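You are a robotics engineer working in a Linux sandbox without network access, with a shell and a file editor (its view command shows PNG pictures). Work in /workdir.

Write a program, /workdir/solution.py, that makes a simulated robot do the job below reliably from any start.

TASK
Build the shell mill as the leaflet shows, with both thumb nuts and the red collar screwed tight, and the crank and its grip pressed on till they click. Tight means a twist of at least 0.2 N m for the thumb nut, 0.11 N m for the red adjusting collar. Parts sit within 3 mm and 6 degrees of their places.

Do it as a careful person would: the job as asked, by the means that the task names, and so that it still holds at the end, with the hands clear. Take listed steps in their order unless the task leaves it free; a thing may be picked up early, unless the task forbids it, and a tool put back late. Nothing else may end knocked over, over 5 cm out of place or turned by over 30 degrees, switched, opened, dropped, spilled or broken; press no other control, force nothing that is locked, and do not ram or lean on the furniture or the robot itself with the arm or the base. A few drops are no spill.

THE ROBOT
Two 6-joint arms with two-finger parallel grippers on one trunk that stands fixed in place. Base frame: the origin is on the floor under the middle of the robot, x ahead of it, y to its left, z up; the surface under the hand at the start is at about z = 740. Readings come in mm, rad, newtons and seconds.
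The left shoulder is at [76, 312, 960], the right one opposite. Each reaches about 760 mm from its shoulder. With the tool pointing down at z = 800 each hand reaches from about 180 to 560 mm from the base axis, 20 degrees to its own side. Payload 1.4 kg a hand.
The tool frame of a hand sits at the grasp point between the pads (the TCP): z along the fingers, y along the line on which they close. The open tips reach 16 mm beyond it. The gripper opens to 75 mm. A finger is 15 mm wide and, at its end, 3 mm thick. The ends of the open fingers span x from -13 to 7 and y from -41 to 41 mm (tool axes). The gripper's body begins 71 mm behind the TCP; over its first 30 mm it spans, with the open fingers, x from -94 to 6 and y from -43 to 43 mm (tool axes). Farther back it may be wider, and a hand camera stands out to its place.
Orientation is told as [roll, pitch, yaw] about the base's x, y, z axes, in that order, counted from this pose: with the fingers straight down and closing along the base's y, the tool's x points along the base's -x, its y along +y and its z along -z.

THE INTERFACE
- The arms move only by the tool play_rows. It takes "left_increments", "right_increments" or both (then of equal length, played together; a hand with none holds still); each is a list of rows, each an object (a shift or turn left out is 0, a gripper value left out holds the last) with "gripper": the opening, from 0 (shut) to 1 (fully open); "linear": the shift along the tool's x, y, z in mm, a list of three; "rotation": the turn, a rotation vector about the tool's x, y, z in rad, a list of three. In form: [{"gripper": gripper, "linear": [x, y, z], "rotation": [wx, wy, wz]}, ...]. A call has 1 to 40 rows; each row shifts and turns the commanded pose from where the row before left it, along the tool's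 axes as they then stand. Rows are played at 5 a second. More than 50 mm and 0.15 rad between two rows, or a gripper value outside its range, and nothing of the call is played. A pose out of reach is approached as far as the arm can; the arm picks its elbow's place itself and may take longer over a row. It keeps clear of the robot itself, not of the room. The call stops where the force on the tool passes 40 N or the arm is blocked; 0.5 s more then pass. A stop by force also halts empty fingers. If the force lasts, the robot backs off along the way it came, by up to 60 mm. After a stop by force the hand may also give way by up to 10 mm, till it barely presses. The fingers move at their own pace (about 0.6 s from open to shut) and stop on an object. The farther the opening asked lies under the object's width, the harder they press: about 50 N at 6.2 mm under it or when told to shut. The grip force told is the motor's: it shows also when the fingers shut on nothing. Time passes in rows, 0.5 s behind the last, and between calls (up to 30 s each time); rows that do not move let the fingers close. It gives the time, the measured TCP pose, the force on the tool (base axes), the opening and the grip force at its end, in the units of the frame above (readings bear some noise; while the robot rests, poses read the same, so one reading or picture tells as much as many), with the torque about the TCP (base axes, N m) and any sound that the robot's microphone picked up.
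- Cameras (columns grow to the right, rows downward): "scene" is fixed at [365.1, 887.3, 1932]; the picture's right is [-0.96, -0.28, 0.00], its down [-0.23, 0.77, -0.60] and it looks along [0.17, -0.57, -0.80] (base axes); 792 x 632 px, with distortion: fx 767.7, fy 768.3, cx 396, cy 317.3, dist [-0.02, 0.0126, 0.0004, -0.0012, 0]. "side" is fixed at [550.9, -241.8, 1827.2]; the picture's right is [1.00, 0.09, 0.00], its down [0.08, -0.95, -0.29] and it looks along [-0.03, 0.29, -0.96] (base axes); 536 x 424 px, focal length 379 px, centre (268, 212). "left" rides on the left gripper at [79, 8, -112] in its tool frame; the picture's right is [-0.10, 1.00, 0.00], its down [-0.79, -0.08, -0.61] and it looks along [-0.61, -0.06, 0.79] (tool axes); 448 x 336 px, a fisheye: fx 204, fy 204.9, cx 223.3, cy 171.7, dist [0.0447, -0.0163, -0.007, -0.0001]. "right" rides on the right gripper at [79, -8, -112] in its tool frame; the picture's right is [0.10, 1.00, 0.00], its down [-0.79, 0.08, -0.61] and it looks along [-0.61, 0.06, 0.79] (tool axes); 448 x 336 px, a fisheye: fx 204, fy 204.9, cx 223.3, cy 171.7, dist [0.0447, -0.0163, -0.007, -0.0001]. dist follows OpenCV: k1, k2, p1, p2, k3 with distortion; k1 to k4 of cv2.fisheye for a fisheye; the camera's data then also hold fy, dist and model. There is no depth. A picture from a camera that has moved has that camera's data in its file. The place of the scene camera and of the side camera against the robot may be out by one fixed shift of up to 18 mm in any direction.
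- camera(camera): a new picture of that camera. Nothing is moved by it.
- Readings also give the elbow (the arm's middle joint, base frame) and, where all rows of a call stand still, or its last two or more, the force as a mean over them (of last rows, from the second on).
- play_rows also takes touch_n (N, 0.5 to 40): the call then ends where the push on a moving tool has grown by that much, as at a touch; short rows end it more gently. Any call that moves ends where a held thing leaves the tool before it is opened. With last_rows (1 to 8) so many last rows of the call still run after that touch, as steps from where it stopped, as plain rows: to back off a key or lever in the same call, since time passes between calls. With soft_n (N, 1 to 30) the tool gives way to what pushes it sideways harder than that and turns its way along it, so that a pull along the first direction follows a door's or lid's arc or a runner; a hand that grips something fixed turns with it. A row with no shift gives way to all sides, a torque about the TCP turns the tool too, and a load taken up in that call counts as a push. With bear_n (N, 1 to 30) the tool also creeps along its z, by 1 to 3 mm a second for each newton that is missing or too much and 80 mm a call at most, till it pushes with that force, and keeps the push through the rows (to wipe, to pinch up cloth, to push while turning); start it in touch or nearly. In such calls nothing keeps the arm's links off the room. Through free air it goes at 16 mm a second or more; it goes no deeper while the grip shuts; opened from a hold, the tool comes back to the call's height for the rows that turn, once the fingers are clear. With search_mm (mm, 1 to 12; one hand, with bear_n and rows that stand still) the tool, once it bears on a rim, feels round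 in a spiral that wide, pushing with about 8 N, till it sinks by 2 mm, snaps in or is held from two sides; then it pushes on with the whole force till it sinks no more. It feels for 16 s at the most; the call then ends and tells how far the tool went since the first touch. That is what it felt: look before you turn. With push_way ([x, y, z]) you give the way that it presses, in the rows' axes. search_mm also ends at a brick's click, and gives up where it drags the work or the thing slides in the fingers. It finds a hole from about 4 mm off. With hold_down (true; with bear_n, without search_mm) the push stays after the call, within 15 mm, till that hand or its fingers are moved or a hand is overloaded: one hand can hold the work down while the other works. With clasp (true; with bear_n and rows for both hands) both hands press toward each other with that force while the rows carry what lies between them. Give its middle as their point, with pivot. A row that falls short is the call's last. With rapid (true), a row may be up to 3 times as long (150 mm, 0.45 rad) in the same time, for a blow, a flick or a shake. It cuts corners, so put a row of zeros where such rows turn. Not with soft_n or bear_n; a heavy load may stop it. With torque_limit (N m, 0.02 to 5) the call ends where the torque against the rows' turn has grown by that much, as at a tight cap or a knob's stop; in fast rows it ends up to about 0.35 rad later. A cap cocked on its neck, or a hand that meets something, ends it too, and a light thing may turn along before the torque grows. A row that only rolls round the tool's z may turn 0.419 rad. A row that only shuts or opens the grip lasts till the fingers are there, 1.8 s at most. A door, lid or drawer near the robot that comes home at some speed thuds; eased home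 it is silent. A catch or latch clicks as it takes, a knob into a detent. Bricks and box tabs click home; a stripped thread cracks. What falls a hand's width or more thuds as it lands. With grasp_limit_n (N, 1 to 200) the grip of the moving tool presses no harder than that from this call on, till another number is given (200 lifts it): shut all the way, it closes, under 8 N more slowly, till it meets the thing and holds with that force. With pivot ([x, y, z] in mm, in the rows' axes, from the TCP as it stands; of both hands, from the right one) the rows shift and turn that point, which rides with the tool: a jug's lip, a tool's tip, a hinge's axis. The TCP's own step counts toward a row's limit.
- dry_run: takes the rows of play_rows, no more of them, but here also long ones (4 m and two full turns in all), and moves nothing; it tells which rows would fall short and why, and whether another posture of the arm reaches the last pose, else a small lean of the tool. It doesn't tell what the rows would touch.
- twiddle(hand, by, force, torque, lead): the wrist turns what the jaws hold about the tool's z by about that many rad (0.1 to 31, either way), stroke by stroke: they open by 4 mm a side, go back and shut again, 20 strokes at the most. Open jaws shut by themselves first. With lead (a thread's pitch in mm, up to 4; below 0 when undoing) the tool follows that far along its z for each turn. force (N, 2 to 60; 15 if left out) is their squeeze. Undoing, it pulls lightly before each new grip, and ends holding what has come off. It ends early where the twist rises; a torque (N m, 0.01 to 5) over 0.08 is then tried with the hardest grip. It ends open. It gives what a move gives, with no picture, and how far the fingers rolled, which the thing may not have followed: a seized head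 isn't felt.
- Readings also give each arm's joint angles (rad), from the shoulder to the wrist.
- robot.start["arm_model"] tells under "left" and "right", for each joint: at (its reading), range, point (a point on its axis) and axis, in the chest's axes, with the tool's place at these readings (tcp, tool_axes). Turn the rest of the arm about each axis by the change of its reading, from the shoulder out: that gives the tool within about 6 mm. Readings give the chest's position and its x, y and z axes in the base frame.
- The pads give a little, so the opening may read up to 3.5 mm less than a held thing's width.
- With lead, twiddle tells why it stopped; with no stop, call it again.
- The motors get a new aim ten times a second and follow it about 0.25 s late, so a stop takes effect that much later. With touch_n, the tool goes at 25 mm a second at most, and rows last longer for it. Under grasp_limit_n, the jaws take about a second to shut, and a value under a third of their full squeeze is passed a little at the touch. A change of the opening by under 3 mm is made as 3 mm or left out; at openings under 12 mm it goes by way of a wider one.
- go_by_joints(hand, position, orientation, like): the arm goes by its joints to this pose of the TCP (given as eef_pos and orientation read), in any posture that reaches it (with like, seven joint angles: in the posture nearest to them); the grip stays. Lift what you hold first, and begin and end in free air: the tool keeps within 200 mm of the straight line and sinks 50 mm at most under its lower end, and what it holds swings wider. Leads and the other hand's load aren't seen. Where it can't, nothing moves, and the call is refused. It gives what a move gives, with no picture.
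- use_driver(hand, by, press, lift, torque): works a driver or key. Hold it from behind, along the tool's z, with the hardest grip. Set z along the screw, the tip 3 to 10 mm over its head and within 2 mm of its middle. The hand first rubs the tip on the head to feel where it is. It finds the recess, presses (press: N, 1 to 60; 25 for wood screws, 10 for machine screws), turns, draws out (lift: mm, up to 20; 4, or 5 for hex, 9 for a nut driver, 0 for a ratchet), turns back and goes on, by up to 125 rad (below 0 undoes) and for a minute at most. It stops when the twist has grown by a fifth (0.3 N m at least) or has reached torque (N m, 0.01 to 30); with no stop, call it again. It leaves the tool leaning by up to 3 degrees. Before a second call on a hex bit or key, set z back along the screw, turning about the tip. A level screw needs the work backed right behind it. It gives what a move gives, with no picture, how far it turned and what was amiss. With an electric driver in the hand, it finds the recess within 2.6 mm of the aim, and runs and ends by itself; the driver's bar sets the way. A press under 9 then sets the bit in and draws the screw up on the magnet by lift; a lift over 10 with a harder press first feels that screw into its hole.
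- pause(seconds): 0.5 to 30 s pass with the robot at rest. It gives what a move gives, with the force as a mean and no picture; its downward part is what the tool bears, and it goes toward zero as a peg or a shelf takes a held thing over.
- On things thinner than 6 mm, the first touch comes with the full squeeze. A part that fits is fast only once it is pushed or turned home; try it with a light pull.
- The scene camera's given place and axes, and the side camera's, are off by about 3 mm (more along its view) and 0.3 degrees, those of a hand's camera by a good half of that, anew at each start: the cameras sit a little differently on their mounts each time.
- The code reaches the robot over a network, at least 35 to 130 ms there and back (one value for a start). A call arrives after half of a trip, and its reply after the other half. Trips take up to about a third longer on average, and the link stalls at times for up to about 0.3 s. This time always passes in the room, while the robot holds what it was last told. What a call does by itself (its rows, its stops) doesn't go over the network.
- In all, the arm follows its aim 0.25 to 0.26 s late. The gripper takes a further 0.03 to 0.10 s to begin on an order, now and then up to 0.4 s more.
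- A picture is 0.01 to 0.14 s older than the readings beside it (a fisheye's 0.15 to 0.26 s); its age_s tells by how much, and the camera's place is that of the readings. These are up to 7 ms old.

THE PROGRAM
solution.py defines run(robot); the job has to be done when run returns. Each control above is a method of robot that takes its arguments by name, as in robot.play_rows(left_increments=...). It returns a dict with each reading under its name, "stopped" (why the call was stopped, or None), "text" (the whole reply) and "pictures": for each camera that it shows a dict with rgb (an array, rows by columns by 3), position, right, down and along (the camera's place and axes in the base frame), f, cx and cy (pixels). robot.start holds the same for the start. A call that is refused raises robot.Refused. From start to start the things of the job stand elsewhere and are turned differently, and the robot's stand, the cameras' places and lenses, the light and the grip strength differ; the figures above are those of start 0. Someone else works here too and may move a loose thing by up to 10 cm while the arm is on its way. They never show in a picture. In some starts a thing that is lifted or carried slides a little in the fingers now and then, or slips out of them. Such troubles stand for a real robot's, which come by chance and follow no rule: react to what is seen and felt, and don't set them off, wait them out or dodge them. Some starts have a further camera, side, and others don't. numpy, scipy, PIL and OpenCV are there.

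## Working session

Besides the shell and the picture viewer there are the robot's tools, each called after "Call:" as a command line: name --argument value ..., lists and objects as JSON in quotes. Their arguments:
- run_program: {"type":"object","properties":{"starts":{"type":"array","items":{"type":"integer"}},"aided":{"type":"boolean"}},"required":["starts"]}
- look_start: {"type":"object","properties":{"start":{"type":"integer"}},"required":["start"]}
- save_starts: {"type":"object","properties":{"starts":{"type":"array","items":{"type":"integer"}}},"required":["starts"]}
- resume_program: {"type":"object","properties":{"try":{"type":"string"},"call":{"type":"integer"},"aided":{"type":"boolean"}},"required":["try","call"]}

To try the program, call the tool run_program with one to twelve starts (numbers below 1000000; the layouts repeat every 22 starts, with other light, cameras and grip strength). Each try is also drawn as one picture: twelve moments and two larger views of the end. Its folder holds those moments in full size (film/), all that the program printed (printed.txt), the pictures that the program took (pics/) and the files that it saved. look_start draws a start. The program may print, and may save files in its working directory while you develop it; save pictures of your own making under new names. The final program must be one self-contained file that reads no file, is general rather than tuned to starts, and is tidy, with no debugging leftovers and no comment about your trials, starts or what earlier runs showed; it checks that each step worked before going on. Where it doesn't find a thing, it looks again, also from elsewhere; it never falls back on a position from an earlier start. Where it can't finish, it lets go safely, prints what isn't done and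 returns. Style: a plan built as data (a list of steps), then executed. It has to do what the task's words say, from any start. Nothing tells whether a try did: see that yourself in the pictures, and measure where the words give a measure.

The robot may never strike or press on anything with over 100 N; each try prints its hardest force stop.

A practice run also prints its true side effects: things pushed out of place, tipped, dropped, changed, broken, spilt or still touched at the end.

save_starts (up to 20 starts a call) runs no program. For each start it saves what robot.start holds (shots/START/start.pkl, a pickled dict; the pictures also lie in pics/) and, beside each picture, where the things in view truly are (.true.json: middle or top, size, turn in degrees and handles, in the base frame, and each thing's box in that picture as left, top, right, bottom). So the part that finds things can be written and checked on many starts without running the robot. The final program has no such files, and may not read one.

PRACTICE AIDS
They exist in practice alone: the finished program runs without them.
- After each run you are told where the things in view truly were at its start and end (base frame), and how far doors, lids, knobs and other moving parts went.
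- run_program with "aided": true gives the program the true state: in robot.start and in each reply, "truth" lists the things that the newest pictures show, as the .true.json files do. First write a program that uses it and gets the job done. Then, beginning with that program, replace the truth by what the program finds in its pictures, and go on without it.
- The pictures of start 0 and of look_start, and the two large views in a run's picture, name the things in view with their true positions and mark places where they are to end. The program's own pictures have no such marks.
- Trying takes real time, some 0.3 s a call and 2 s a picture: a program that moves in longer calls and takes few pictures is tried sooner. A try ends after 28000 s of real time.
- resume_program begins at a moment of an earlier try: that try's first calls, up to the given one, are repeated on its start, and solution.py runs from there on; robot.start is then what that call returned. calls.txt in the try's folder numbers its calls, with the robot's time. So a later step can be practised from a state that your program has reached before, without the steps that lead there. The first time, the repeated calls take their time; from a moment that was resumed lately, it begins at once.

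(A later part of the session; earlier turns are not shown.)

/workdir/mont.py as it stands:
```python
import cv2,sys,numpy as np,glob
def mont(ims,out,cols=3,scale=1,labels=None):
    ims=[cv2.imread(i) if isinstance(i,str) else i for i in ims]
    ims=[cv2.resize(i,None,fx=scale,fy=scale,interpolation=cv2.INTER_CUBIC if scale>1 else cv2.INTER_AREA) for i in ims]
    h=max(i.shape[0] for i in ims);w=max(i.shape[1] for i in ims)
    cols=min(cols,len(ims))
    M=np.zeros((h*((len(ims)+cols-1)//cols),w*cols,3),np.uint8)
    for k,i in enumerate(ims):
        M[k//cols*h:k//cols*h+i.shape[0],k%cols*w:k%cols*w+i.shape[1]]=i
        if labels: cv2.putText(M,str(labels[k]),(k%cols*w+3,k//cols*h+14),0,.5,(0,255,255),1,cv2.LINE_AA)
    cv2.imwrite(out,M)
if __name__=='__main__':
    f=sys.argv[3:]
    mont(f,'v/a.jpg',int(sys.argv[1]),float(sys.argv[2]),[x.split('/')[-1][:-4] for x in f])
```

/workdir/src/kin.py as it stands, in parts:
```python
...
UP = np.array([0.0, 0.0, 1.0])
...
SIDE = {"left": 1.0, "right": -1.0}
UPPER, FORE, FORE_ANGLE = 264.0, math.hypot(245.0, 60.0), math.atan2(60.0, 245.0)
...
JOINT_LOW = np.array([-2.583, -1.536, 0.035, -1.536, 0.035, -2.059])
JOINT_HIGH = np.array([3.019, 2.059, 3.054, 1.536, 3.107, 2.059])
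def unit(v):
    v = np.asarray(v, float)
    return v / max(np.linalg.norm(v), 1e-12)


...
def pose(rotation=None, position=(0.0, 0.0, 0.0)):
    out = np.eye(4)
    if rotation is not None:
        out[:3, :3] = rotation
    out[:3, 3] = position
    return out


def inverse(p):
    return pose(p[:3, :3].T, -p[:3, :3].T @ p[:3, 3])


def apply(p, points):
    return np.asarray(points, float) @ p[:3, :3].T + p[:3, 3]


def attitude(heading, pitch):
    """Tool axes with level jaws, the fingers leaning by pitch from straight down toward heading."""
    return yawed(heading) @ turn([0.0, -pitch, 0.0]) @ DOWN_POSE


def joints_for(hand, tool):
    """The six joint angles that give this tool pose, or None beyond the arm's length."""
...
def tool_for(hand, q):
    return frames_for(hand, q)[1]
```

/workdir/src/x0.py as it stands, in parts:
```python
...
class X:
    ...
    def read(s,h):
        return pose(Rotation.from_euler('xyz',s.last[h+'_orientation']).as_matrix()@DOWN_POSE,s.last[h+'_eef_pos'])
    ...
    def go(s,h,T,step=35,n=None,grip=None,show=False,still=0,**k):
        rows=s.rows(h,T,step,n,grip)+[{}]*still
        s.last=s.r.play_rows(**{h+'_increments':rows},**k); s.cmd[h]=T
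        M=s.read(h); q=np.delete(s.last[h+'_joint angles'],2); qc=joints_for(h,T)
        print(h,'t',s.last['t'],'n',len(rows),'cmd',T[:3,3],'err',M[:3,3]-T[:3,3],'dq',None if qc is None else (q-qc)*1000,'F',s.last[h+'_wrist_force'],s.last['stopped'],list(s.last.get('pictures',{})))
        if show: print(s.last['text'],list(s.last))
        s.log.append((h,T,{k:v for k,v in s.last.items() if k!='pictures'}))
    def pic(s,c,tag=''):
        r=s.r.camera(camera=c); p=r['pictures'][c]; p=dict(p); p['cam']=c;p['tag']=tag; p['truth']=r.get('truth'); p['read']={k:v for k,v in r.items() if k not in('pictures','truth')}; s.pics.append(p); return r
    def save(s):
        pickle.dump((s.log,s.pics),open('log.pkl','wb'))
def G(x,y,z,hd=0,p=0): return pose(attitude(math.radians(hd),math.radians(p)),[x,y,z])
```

View /workdir/v/leaf.png

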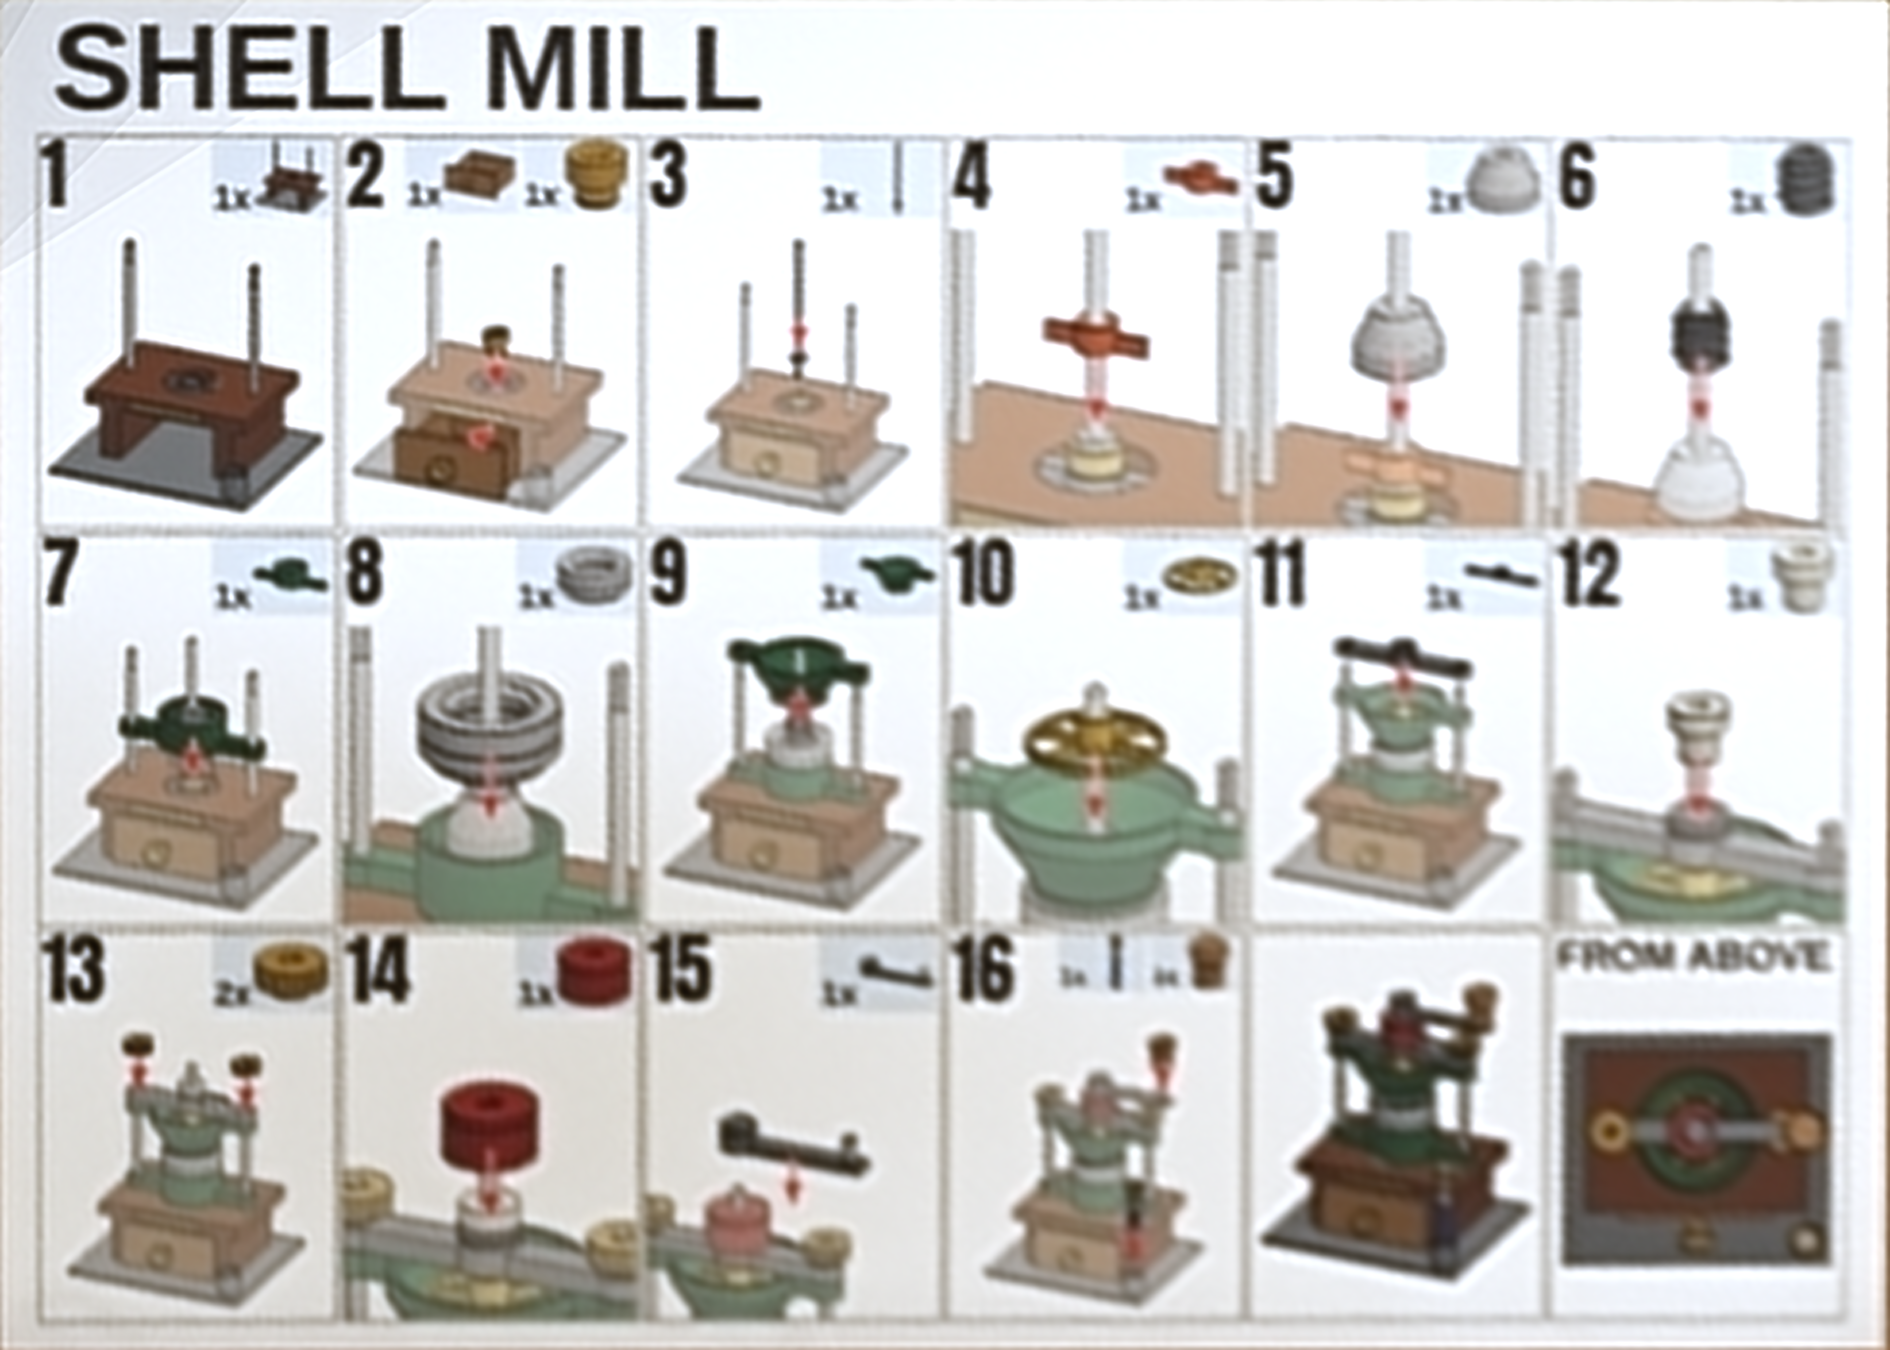

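```bash
cd /workdir; cat > src/e2.py <<'E'
OB={'drawer':(550,-130,70,45),'bush':(332,-1,11,20),'spindle':(580,195,12,146),'sweeper':(342,-148,22,12),'cone':(452,273,18,24),'worm':(347,-246,12,25),'housing':(590,310,60,32),'ring':(415,-260,29,26),'hopper':(549,-320,60,40),'guard':(465,354,28,14),'bridge':(619,468,60,20),'top':(543,197,12,23),'brush':(540,420,14,90),'nut':(386,66,14,14),'nut2':(351,212,14,14),'collar':(363,410,19,22),'crank':(365,-45,45,22),'grip':(365,-385,14,35),'mill':(555,45,100,80),'s1':(560,103,8,200),'s2':(560,-13,8,200)}
PTS=np.array([[0,y,z,r] for y in(-40,40) for z,r in((10,8),(-15,12),(-45,22))]+[[x,y,-90,25] for x in(-20,-70) for y in(-40,0,40)]+[[79,0,-112,22],[-44,0,-150,40],[-44,0,-220,45]],float)
def free(T):
    P=apply(T,PTS[:,:3]);r=PTS[:,3]
    if (P[:,2]-r).min()<749+20: return False
    for x,y,R,h in OB.values():
        d=np.hypot(np.maximum(np.hypot(P[:,0]-x,P[:,1]-y)-R,0),np.maximum(P[:,2]-749-h,0))
        if (d-r).min()<17: return False
    return True
def ok(h,T):
    q=joints_for(h,T)
    return q is not None and np.all(q>JOINT_LOW+.1) and np.all(q<JOINT_HIGH-.1) and q[2]>FORE_ANGLE+0.35
def views(h,n):
    x,y,R,H=OB[n];c=np.array([x,y,749+H/2]);out=[]
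    for el,ps,hds in ((25,(52,48,56,60),(0,20,-20,40,-40,60,-60,80,-80)),(38,(40,45,35,50),(70,-70,50,-50,30,-30,0)),(75,(0,10,20,25,30),(0,20,-20,40,-40))):
        got=None
        for d in np.arange(max(65,R*1.7,H*.9),260,12):
            for p in ps:
                for hd in hds:
                    a,e=math.radians(hd),math.radians(el)
                    cam=c+d*np.array([-math.cos(a)*math.cos(e),-math.sin(a)*math.cos(e),math.sin(e)])
                    A=attitude(a,math.radians(p));T=pose(A,cam-A@[79,8*SIDE[h],-112])
                    U=T.copy();U[2,3]=max(T[2,3],985)
                    if got is None and ok(h,T) and ok(h,U) and free(T): got=(T,U,d)
            if got: break
        if got: out.append(got)
    return out
def run(robot):
    x=X(robot)
    for h,ns in (('right',['grip','worm','ring','hopper','drawer','sweeper','crank','bush','nut','mill']),('left',['collar','brush','guard','bridge','housing','cone','spindle','top','mill'])):
        home=x.cmd[h].copy()
        for n in ns:
            for T,U,d in views(h,n):
                x.go(h,U,45);x.go(h,T,25,still=1);x.pic(h,n);x.go(h,U,45)
        x.go(h,G(300,350*SIDE[h],1000))
        x.pic('scene')
    x.go('left',G(440,190,1090,-30,45))
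    for hd,g in ((0,1),(0,0),(60,0),(90,0),(90,1),(130,.4)):
        x.go('right',G(380,40,980,hd,10),grip=g,still=3); x.pic('left','hand');x.pic('scene','hand');x.pic('right','own')
    x.save()
E
cat src/kin.py src/x0.py src/e2.py > solution.py; python3 -c "
from solution import *
for h,ns in (('right',['grip','worm','ring','hopper','drawer','sweeper','crank','bush','nut','mill']),('left',['collar','brush','guard','bridge','housing','cone','spindle','top','mill'])):
  for n in ns: print(n,[int(v[2]) for v in views(h,n)],end=' ')
print([ok('right',G(380,40,980,hd,10)) for hd in (0,60,90,130)],ok('left',G(440,190,1090,-30,45)))
"; sed -i 's/^        print(h,.t.,s.last/        if show or s.last["stopped"]: print(h,"t",s.last/' src/x0.py; cat src/kin.py src/x0.py src/e2.py > solution.py
```

```text
grip [65, 65, 89] worm [77, 77, 89] ring [77, 77, 101] hopper [102, 102] drawer [119, 119] sweeper [89, 65, 101] crank [88, 76, 100] bush [77, 65, 101] nut [113, 125] mill [194, 218] collar [77, 65, 89] brush [117, 81] guard [101, 101, 125] bridge [102, 150] housing [102, 102] cone [77, 77, 125] spindle [179, 167] top [173, 185] mill [194, 206] [False, False, False, False] True
```

Call:
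run_program --starts '[0]' --aided true

```text
start 0: the program ran to its end; ended at 280 s after 217 calls; force stops 0; side effects: none; picture: runs/005_start0/film.png
truly, at the start (base frame, mm): meal drawer middle [550.0, -130.0, 771.0], turned -90.0 degrees; brass foot bush middle [332.0, -1.0, 759.0], turned -8.0 degrees; mill spindle middle [580.0, 195.0, 822.0], turned -90.0 degrees; orange sweeper middle [342.0, -148.0, 755.0], turned 129.0 degrees; cone burr middle [452.0, 273.0, 761.0], turned 81.0 degrees; feed worm middle [347.0, -246.0, 761.0], turned 78.0 degrees; burr housing middle [590.0, 310.0, 765.0], turned -90.0 degrees; ring burr middle [415.0, -260.0, 762.0], turned -90.0 degrees; green hopper middle [549.0, -320.0, 769.0], turned -5.0 degrees; finger guard middle [465.0, 354.0, 756.0], turned 121.0 degrees; mill bridge middle [619.0, 468.0, 759.0], turned -82.0 degrees; white top bush middle [543.0, 197.0, 760.0], turned 46.0 degrees; burr brush middle [540.0, 420.0, 794.0], turned -90.0 degrees; thumb nut middle [386.0, 66.0, 756.0], turned 133.0 degrees; thumb nut middle [351.0, 212.0, 756.0], turned 139.0 degrees; red adjusting collar middle [363.0, 410.0, 760.0], turned -59.0 degrees
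truly, at the end (base frame, mm): meal drawer middle [550.0, -130.0, 771.0], turned -90.0 degrees; brass foot bush middle [332.0, -1.0, 759.0], turned -8.0 degrees; mill spindle middle [580.0, 195.0, 822.0], turned -90.0 degrees; orange sweeper middle [342.0, -148.0, 755.0], turned 129.0 degrees; cone burr middle [452.0, 273.0, 761.0], turned 81.0 degrees; feed worm middle [347.0, -246.0, 761.0], turned 78.0 degrees; burr housing middle [590.0, 310.0, 765.0], turned -90.0 degrees; ring burr middle [415.0, -260.0, 762.0], turned -90.0 degrees; green hopper middle [549.0, -320.0, 769.0], turned -5.0 degrees; finger guard middle [465.0, 354.0, 756.0], turned 121.0 degrees; mill bridge middle [619.0, 468.0, 759.0], turned -82.0 degrees; white top bush middle [543.0, 197.0, 760.0], turned 46.0 degrees; burr brush middle [540.0, 420.0, 794.0], turned -90.0 degrees; thumb nut middle [386.0, 66.0, 756.0], turned 133.0 degrees; thumb nut middle [351.0, 212.0, 756.0], turned 139.0 degrees; red adjusting collar middle [363.0, 410.0, 760.0], turned -59.0 degrees
```

```bash
cd /workdir; cat runs/005_start0/printed.txt | head; cat > src/cam.py <<'E'
import cv2


class View:
    """A picture with its lens and the pose of its camera (x right, y down, z along)."""

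    def __init__(self, name, picture):
        self.name = name
        self.rgb = np.ascontiguousarray(picture["rgb"])
        axes = np.column_stack([picture["right"], picture["down"], picture["along"]])
        self.told = pose(Rotation.from_matrix(axes).as_matrix(), picture["position"])
        self.pose = self.told.copy()
        self.focal = np.array([picture["f"], picture.get("fy", picture["f"])], float)
        self.centre = np.array([picture["cx"], picture["cy"]], float)
        self.fisheye = picture.get("model") == "fisheye"
        self.dist = np.array(picture.get("dist", np.zeros(5)), float)

    def pixels(self, points):
        """Where points given in the camera's axes fall in the picture."""
        k, xy, z = self.dist, points[..., :2], points[..., 2]
        if self.fisheye:
            r = np.maximum(np.hypot(xy[..., 0], xy[..., 1]), 1e-9)
            t = np.arctan2(r, z)
            s = np.minimum(t * t, 1.9)
            flat = xy * (t * (1 + s * (k[0] + s * (k[1] + s * (k[2] + s * k[3])))) / r)[..., None]
        else:
            x, y = xy[..., 0] / np.maximum(z, 1.0), xy[..., 1] / np.maximum(z, 1.0)
            s = np.minimum(x * x + y * y, 1.5)
            gain = 1 + s * (k[0] + s * (k[1] + s * k[4]))
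            flat = np.stack([x * gain + 2 * k[2] * x * y + k[3] * (s + 2 * x * x),
                             y * gain + 2 * k[3] * x * y + k[2] * (s + 2 * y * y)], -1)
        return flat * self.focal + self.centre

    def rays(self, pixels):
        """Unit directions, in the camera's axes, of the rays through pixels."""
        k, flat = self.dist, (np.asarray(pixels, float) - self.centre) / self.focal
        if self.fisheye:
            bent = np.maximum(np.hypot(flat[..., 0], flat[..., 1]), 1e-9)
            t = bent
            for _ in range(5):
                s = np.minimum(t * t, 1.9)
                t = bent / (1 + s * (k[0] + s * (k[1] + s * (k[2] + s * k[3]))))
            return np.concatenate([flat * (np.sin(t) / bent)[..., None], np.cos(t)[..., None]], -1)
        ray = np.concatenate([flat, np.ones_like(flat[..., :1])], -1)
        for _ in range(4):
            ray[..., :2] += flat - (self.pixels(ray) - self.centre) / self.focal
        return ray / np.linalg.norm(ray, axis=-1, keepdims=True)

    def project(self, points):
        return self.pixels(apply(inverse(self.pose), points))
E
cat > dv.py <<'E'
import pickle,sys
exec(open('src/kin.py').read());exec(open('src/cam.py').read())
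from mont import mont
np.set_printoptions(precision=2,suppress=True,linewidth=170)
def crop(v,c,half,n=300):
    o=v.pose[:3,3];a=unit(np.array(c)-o);r=unit(np.cross(a,UP)) if abs(a[2])<.97 else unit(np.cross(a,[1,0,0]));d=np.cross(a,r)
    g=np.linspace(-half,half,n);P=np.array(c)+g[None,:,None]*r+g[:,None,None]*d
    uv=v.project(P).astype('f')
    return cv2.remap(v.rgb,uv[...,0],uv[...,1],cv2.INTER_CUBIC)[...,::-1].copy()
E
cat > d1.py <<'E'
from dv import *
exec(open('src/e2.py').read().split('PTS')[0])
log,pics=pickle.load(open('runs/005_start0/log.pkl','rb'))
ims=[];L=[]
for i,p in enumerate(pics):
    if p['tag'] in OB:
        x,y,R,H=OB[p['tag']];ims.append(crop(View(p['cam'],p),[x,y,749+H/2],max(R*1.15,H*.6)+9,230));L.append(f"{i} {p['tag']}")
mont(ims,'v/a.jpg',8,1,L)
ims=[]
for p in pics:
    if p['tag']=='hand': ims.append(crop(View(p['cam'],p),[380,40,1040],130,310))
mont(ims[0::2]+ims[1::2],'v/b.jpg',6)
E
python3 d1.py
```

```text
(no output)
```

View /workdir/v/a.jpg

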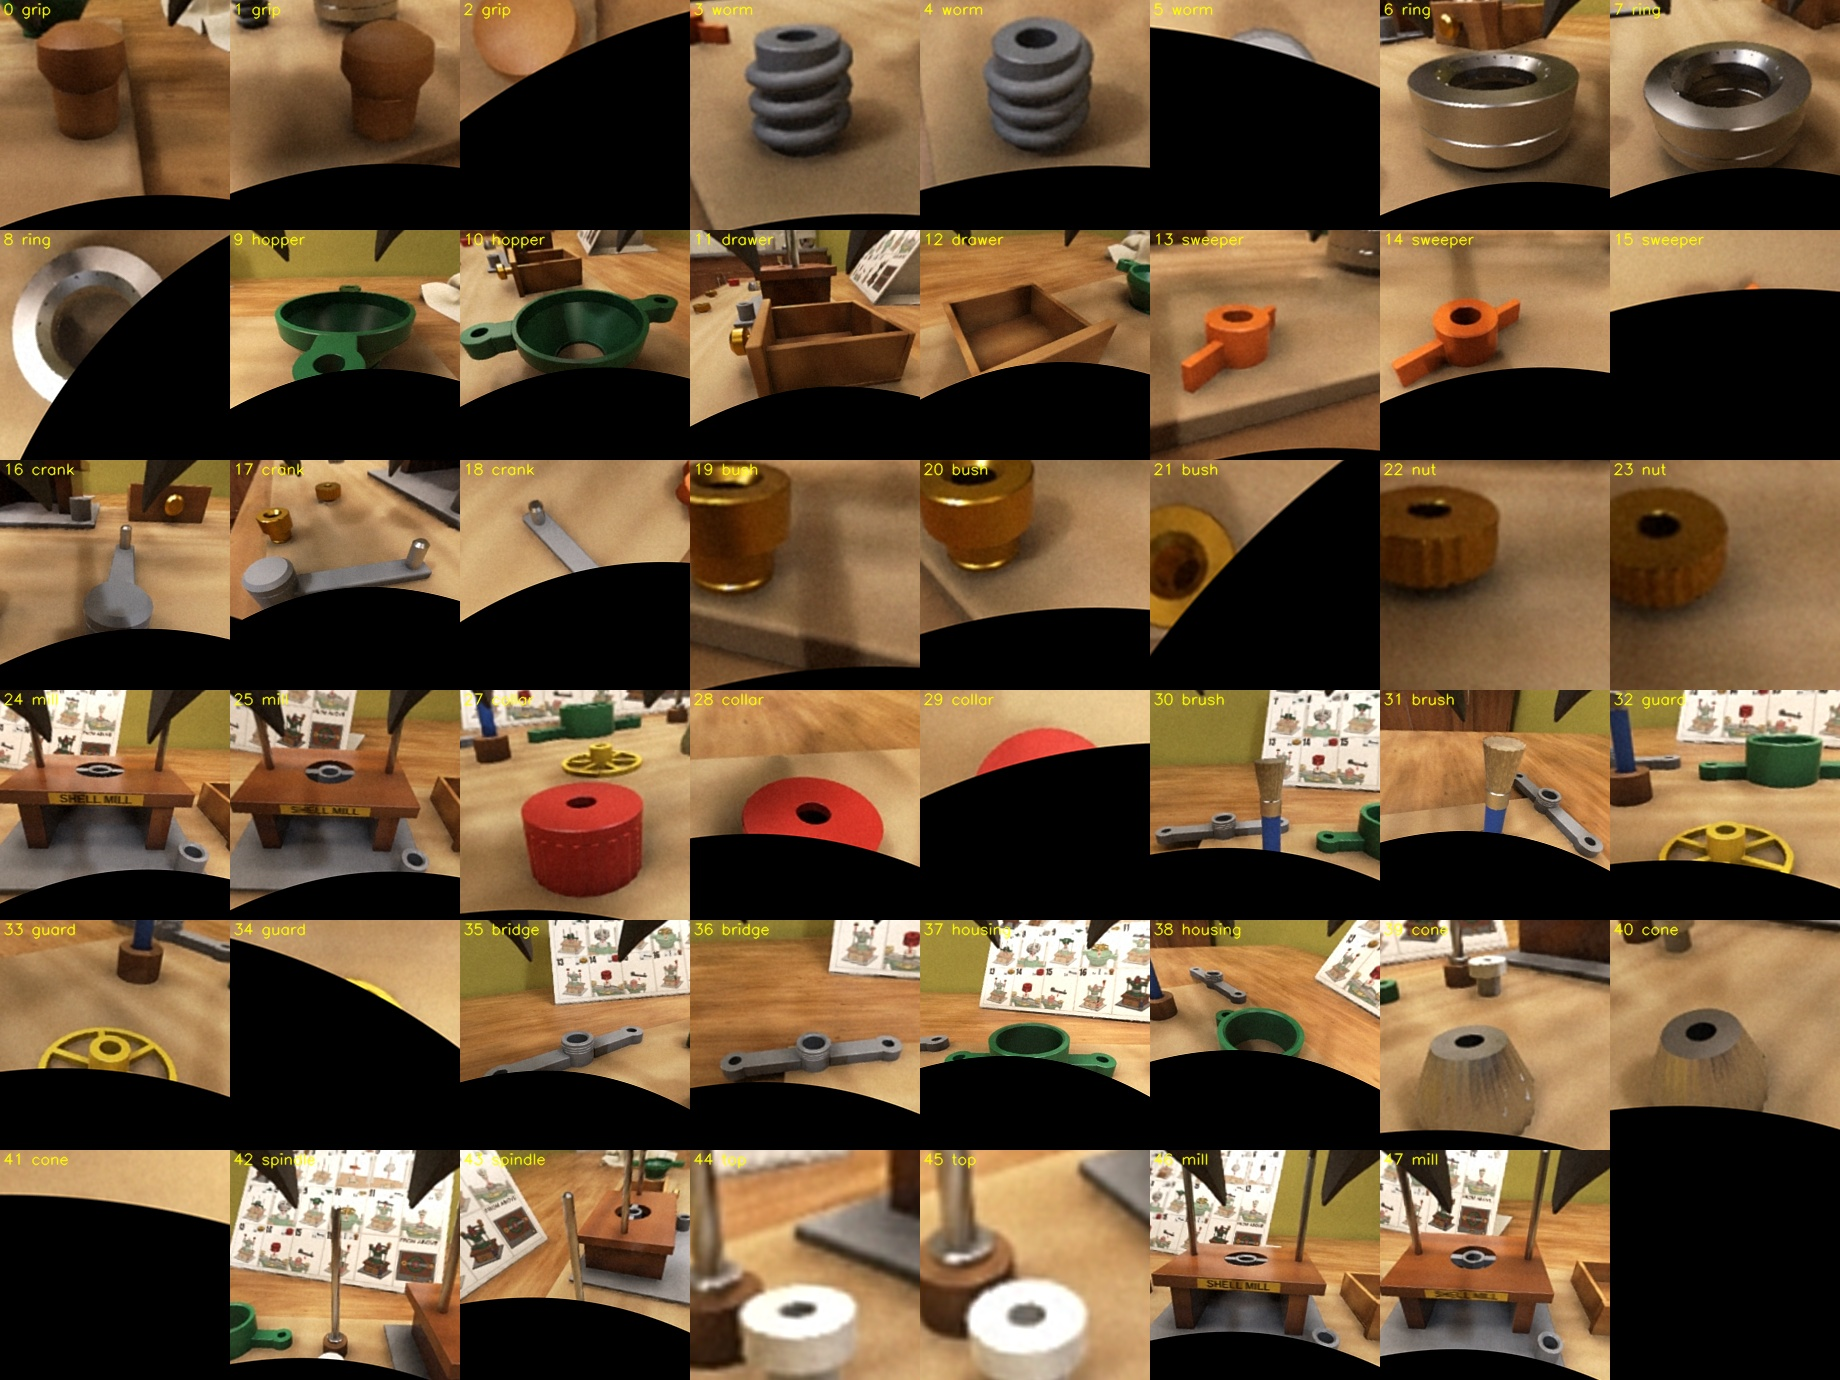

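View /workdir/v/b.jpg

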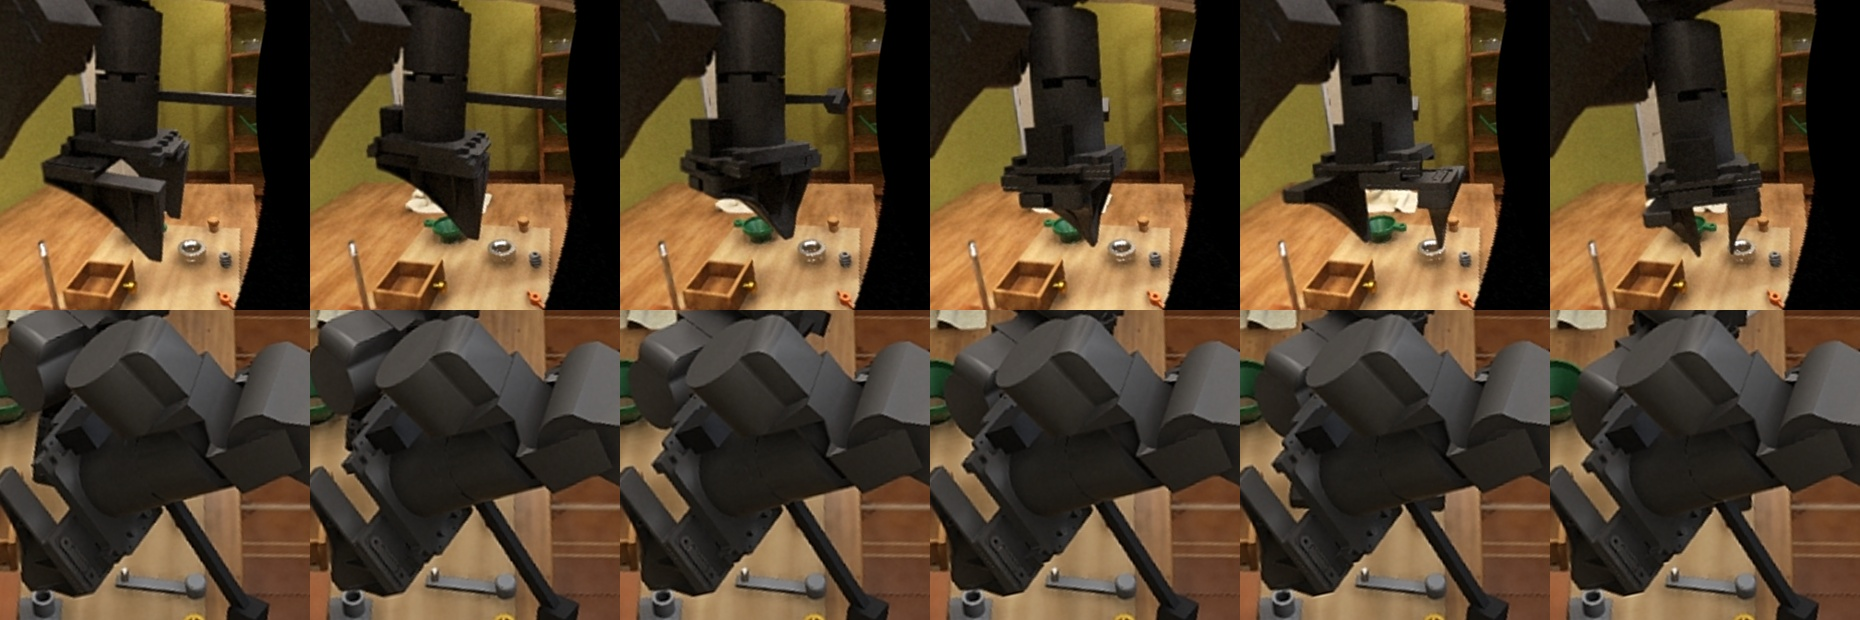

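```bash
cd /workdir; cat > src/e3.py <<'E'
import time
def ok(h,T):
    q=joints_for(h,T)
    return q is not None and np.all(q>JOINT_LOW+.1) and np.all(q<JOINT_HIGH-.1) and q[2]>FORE_ANGLE+0.3
def run(robot):
    t0=time.time()
    x=X(robot); rng=np.random.default_rng(1)
    th=robot.start['truth']; th=th['things'] if isinstance(th,dict) and 'things' in th else th
    sp=[t for t in th if t['name']=='mill spindle'][0]['centre']; m=np.array([sp[0]-20,sp[1]-155,800])
    x.go('left',G(250,480,1000))
    for h in ('right','left'):
        s=SIDE[h];n=0
        while n<9:
            hd=-s*rng.uniform(-25,85);p=rng.uniform(10,55)
            T=G(m[0]+rng.uniform(-200,0),m[1]+s*rng.uniform(-30,200),rng.uniform(860,1010),hd,p)
            near=np.hypot(T[0,3]-m[0],max(0,abs(T[1,3]-m[1]-50)-110))
            if near<110 and T[2,3]<990: continue
            U=T.copy();U[2,3]=1000
            c=apply(inverse(T),m)-[79,0,-112];c=unit(c)
            if not(ok(h,T) and ok(h,U)) or c@[-.61,0,.79]<.8 or c@[-.79,0,-.61]>-.2: continue
            n+=1
            x.go(h,U,45);x.go(h,T,25,still=1);x.pic(h,'cal')
            if n==9:
                for j in (0,4,5):
                    for d in (.04,-.04):
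                        q=joints_for(h,T);q[j]+=d
                        x.go(h,tool_for(h,q),n=2);x.go(h,T,n=4,still=1);x.pic(h,f'lash{j}{d:+}')
            x.go(h,U,45)
        x.go(h,G(250,480*s,1000))
    x.pic('scene')
    x.save();print('real',time.time()-t0,time.strftime('%T'))
E
cat src/kin.py src/x0.py src/e3.py > solution.py; python3 -c "
import pickle
l,p=pickle.load(open('runs/005_start0/log.pkl','rb'));print(type(p[0]['truth']),str(p[0]['truth'])[:300]);print({t['name'] for q in p for t in q['truth']})"
```

```text
<class 'list'> [{'name': 'meal drawer', 'centre': [550.0, -130.0, 771.0], 'size': [100.0, 118.0, 45.0], 'yaw': -90.0, 'tilt': 0, 'foot_top_z': [749.0, 794.0]}, {'name': 'brass foot bush', 'centre': [332.0, -1.0, 759.0], 'size': [22.0, 22.0, 20.0], 'yaw': -8.0, 'tilt': 0, 'foot_top_z': [749.0, 769.0]}, {'name': 'mi
{'brass foot bush', 'burr housing', 'thumb nut', 'white top bush', 'ring burr', 'green hopper', 'meal drawer', 'mill bridge', 'burr brush', 'feed worm', 'red adjusting collar', 'mill spindle', 'orange sweeper', 'finger guard', 'cone burr'}
```

Call:
run_program --starts '[5,8,13]' --aided true

```text
start 5: the program ran to its end; ended at 118 s after 112 calls; force stops 0; side effects: none; picture: runs/006_start5/film.png
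truly, at the start (base frame, mm): meal drawer middle [550.0, -230.0, 771.0], turned -90.0 degrees; brass foot bush middle [413.0, -86.0, 759.0], turned -98.0 degrees; mill spindle middle [580.0, 95.0, 822.0], turned -90.0 degrees; orange sweeper middle [354.0, -206.0, 755.0], turned -179.0 degrees; cone burr middle [449.0, 383.0, 761.0], turned 38.0 degrees; feed worm middle [353.0, -287.0, 761.0], turned -70.0 degrees; burr housing middle [590.0, 210.0, 765.0], turned -90.0 degrees; ring burr middle [333.0, -378.0, 762.0], turned 156.0 degrees; green hopper middle [629.0, -438.0, 769.0], turned 122.0 degrees; finger guard middle [351.0, 261.0, 756.0], turned 59.0 degrees; mill bridge middle [505.0, 210.0, 759.0], turned -90.0 degrees; white top bush middle [538.0, 91.0, 760.0], turned 40.0 degrees; burr brush middle [540.0, 320.0, 794.0], turned -90.0 degrees; thumb nut middle [341.0, 2.0, 756.0], turned 151.0 degrees; thumb nut middle [353.0, 53.0, 756.0], turned 61.0 degrees; red adjusting collar middle [435.0, 256.0, 760.0], turned 143.0 degrees
truly, at the end (base frame, mm): meal drawer middle [550.0, -230.0, 771.0], turned -90.0 degrees; brass foot bush middle [413.0, -86.0, 759.0], turned -98.0 degrees; mill spindle middle [580.0, 95.0, 822.0], turned -90.0 degrees; orange sweeper middle [354.0, -206.0, 755.0], turned -179.0 degrees; cone burr middle [449.0, 383.0, 761.0], turned 38.0 degrees; feed worm middle [353.0, -287.0, 761.0], turned -70.0 degrees; burr housing middle [590.0, 210.0, 765.0], turned -90.0 degrees; ring burr middle [333.0, -378.0, 762.0], turned 156.0 degrees; green hopper middle [629.0, -438.0, 769.0], turned 122.0 degrees; finger guard middle [351.0, 261.0, 756.0], turned 59.0 degrees; mill bridge middle [505.0, 210.0, 759.0], turned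 -90.0 degrees; white top bush middle [538.0, 91.0, 760.0], turned 40.0 degrees; burr brush middle [540.0, 320.0, 794.0], turned -90.0 degrees; thumb nut middle [341.0, 2.0, 756.0], turned 151.0 degrees; thumb nut middle [353.0, 53.0, 756.0], turned 61.0 degrees; red adjusting collar middle [435.0, 256.0, 760.0], turned 143.0 degrees
real 160.68188309669495 00:20:20

start 8: the program ran to its end; ended at 118 s after 112 calls; force stops 0; side effects: none; picture: runs/006_start8/film.png
truly, at the start (base frame, mm): meal drawer middle [513.0, -130.0, 771.0], turned 106.0 degrees; brass foot bush middle [520.0, 239.0, 759.0], turned -8.0 degrees; mill spindle middle [530.0, 195.0, 822.0], turned -90.0 degrees; orange sweeper middle [322.0, -347.0, 755.0], turned -100.0 degrees; cone burr middle [285.0, 246.0, 761.0], turned -130.0 degrees; feed worm middle [289.0, -287.0, 761.0], turned -154.0 degrees; burr housing middle [426.0, 463.0, 765.0], turned -88.0 degrees; ring burr middle [365.0, -260.0, 762.0], turned -90.0 degrees; green hopper middle [510.0, -312.0, 769.0], turned 20.0 degrees; finger guard middle [310.0, 330.0, 756.0], turned -127.0 degrees; mill bridge middle [455.0, 310.0, 759.0], turned -90.0 degrees; white top bush middle [603.0, -1.0, 751.0], turned 149.0 degrees; burr brush middle [490.0, 420.0, 794.0], turned -90.0 degrees; thumb nut middle [600.0, 208.0, 749.0], turned -76.0 degrees; thumb nut middle [319.0, 2.0, 756.0], turned 72.0 degrees; red adjusting collar middle [539.0, 444.0, 760.0], turned -8.0 degrees
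truly, at the end (base frame, mm): meal drawer middle [513.0, -130.0, 771.0], turned 106.0 degrees; brass foot bush middle [520.0, 239.0, 759.0], turned -8.0 degrees; mill spindle middle [530.0, 195.0, 822.0], turned -90.0 degrees; orange sweeper middle [322.0, -347.0, 755.0], turned -100.0 degrees; cone burr middle [285.0, 246.0, 761.0], turned -130.0 degrees; feed worm middle [289.0, -287.0, 761.0], turned -154.0 degrees; burr housing middle [426.0, 463.0, 765.0], turned -88.0 degrees; ring burr middle [365.0, -260.0, 762.0], turned -90.0 degrees; green hopper middle [510.0, -312.0, 769.0], turned 20.0 degrees; finger guard middle [310.0, 330.0, 756.0], turned -127.0 degrees; mill bridge middle [455.0, 310.0, 759.0], turned -90.0 degrees; white top bush middle [603.0, -1.0, 751.0], turned 149.0 degrees; burr brush middle [490.0, 420.0, 794.0], turned -90.0 degrees; thumb nut middle [600.0, 208.0, 749.0], turned -76.0 degrees; thumb nut middle [319.0, 2.0, 756.0], turned 72.0 degrees; red adjusting collar middle [539.0, 444.0, 760.0], turned -8.0 degrees
real 170.58059215545654 00:20:36

start 13: the program ran to its end; ended at 119 s after 112 calls; force stops 0; side effects: none; picture: runs/006_start13/film.png
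truly, at the start (base frame, mm): meal drawer middle [630.0, -186.0, 771.0], turned 5.0 degrees; brass foot bush middle [651.0, 142.0, 750.0], turned 100.0 degrees; mill spindle middle [580.0, 145.0, 822.0], turned -90.0 degrees; orange sweeper middle [348.0, -377.0, 755.0], turned 100.0 degrees; cone burr middle [367.0, 264.0, 761.0], turned -12.0 degrees; feed worm middle [436.0, -435.0, 761.0], turned -15.0 degrees; burr housing middle [590.0, 260.0, 765.0], turned -90.0 degrees; ring burr middle [575.0, -311.0, 762.0], turned 178.0 degrees; green hopper middle [554.0, -451.0, 767.0], turned 5.0 degrees; finger guard middle [361.0, 374.0, 756.0], turned 150.0 degrees; mill bridge middle [505.0, 260.0, 759.0], turned -90.0 degrees; white top bush middle [438.0, 33.0, 760.0], turned 175.0 degrees; burr brush middle [540.0, 370.0, 794.0], turned -90.0 degrees; thumb nut middle [430.0, -30.0, 756.0], turned -46.0 degrees; thumb nut middle [311.0, 74.0, 749.0], turned -69.0 degrees; red adjusting collar middle [481.0, 386.0, 760.0], turned 162.0 degrees
truly, at the end (base frame, mm): meal drawer middle [630.0, -186.0, 771.0], turned 5.0 degrees; brass foot bush middle [651.0, 142.0, 750.0], turned 100.0 degrees; mill spindle middle [580.0, 145.0, 822.0], turned -90.0 degrees; orange sweeper middle [348.0, -377.0, 755.0], turned 100.0 degrees; cone burr middle [367.0, 264.0, 761.0], turned -12.0 degrees; feed worm middle [436.0, -435.0, 761.0], turned -15.0 degrees; burr housing middle [590.0, 260.0, 765.0], turned -90.0 degrees; ring burr middle [575.0, -311.0, 762.0], turned 178.0 degrees; green hopper middle [554.0, -451.0, 767.0], turned 5.0 degrees; finger guard middle [361.0, 374.0, 756.0], turned 150.0 degrees; mill bridge middle [505.0, 260.0, 759.0], turned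 -90.0 degrees; white top bush middle [438.0, 33.0, 760.0], turned 175.0 degrees; burr brush middle [540.0, 370.0, 794.0], turned -90.0 degrees; thumb nut middle [430.0, -30.0, 756.0], turned -46.0 degrees; thumb nut middle [311.0, 74.0, 749.0], turned -69.0 degrees; red adjusting collar middle [481.0, 386.0, 760.0], turned 162.0 degrees
real 175.2901906967163 00:20:36
```

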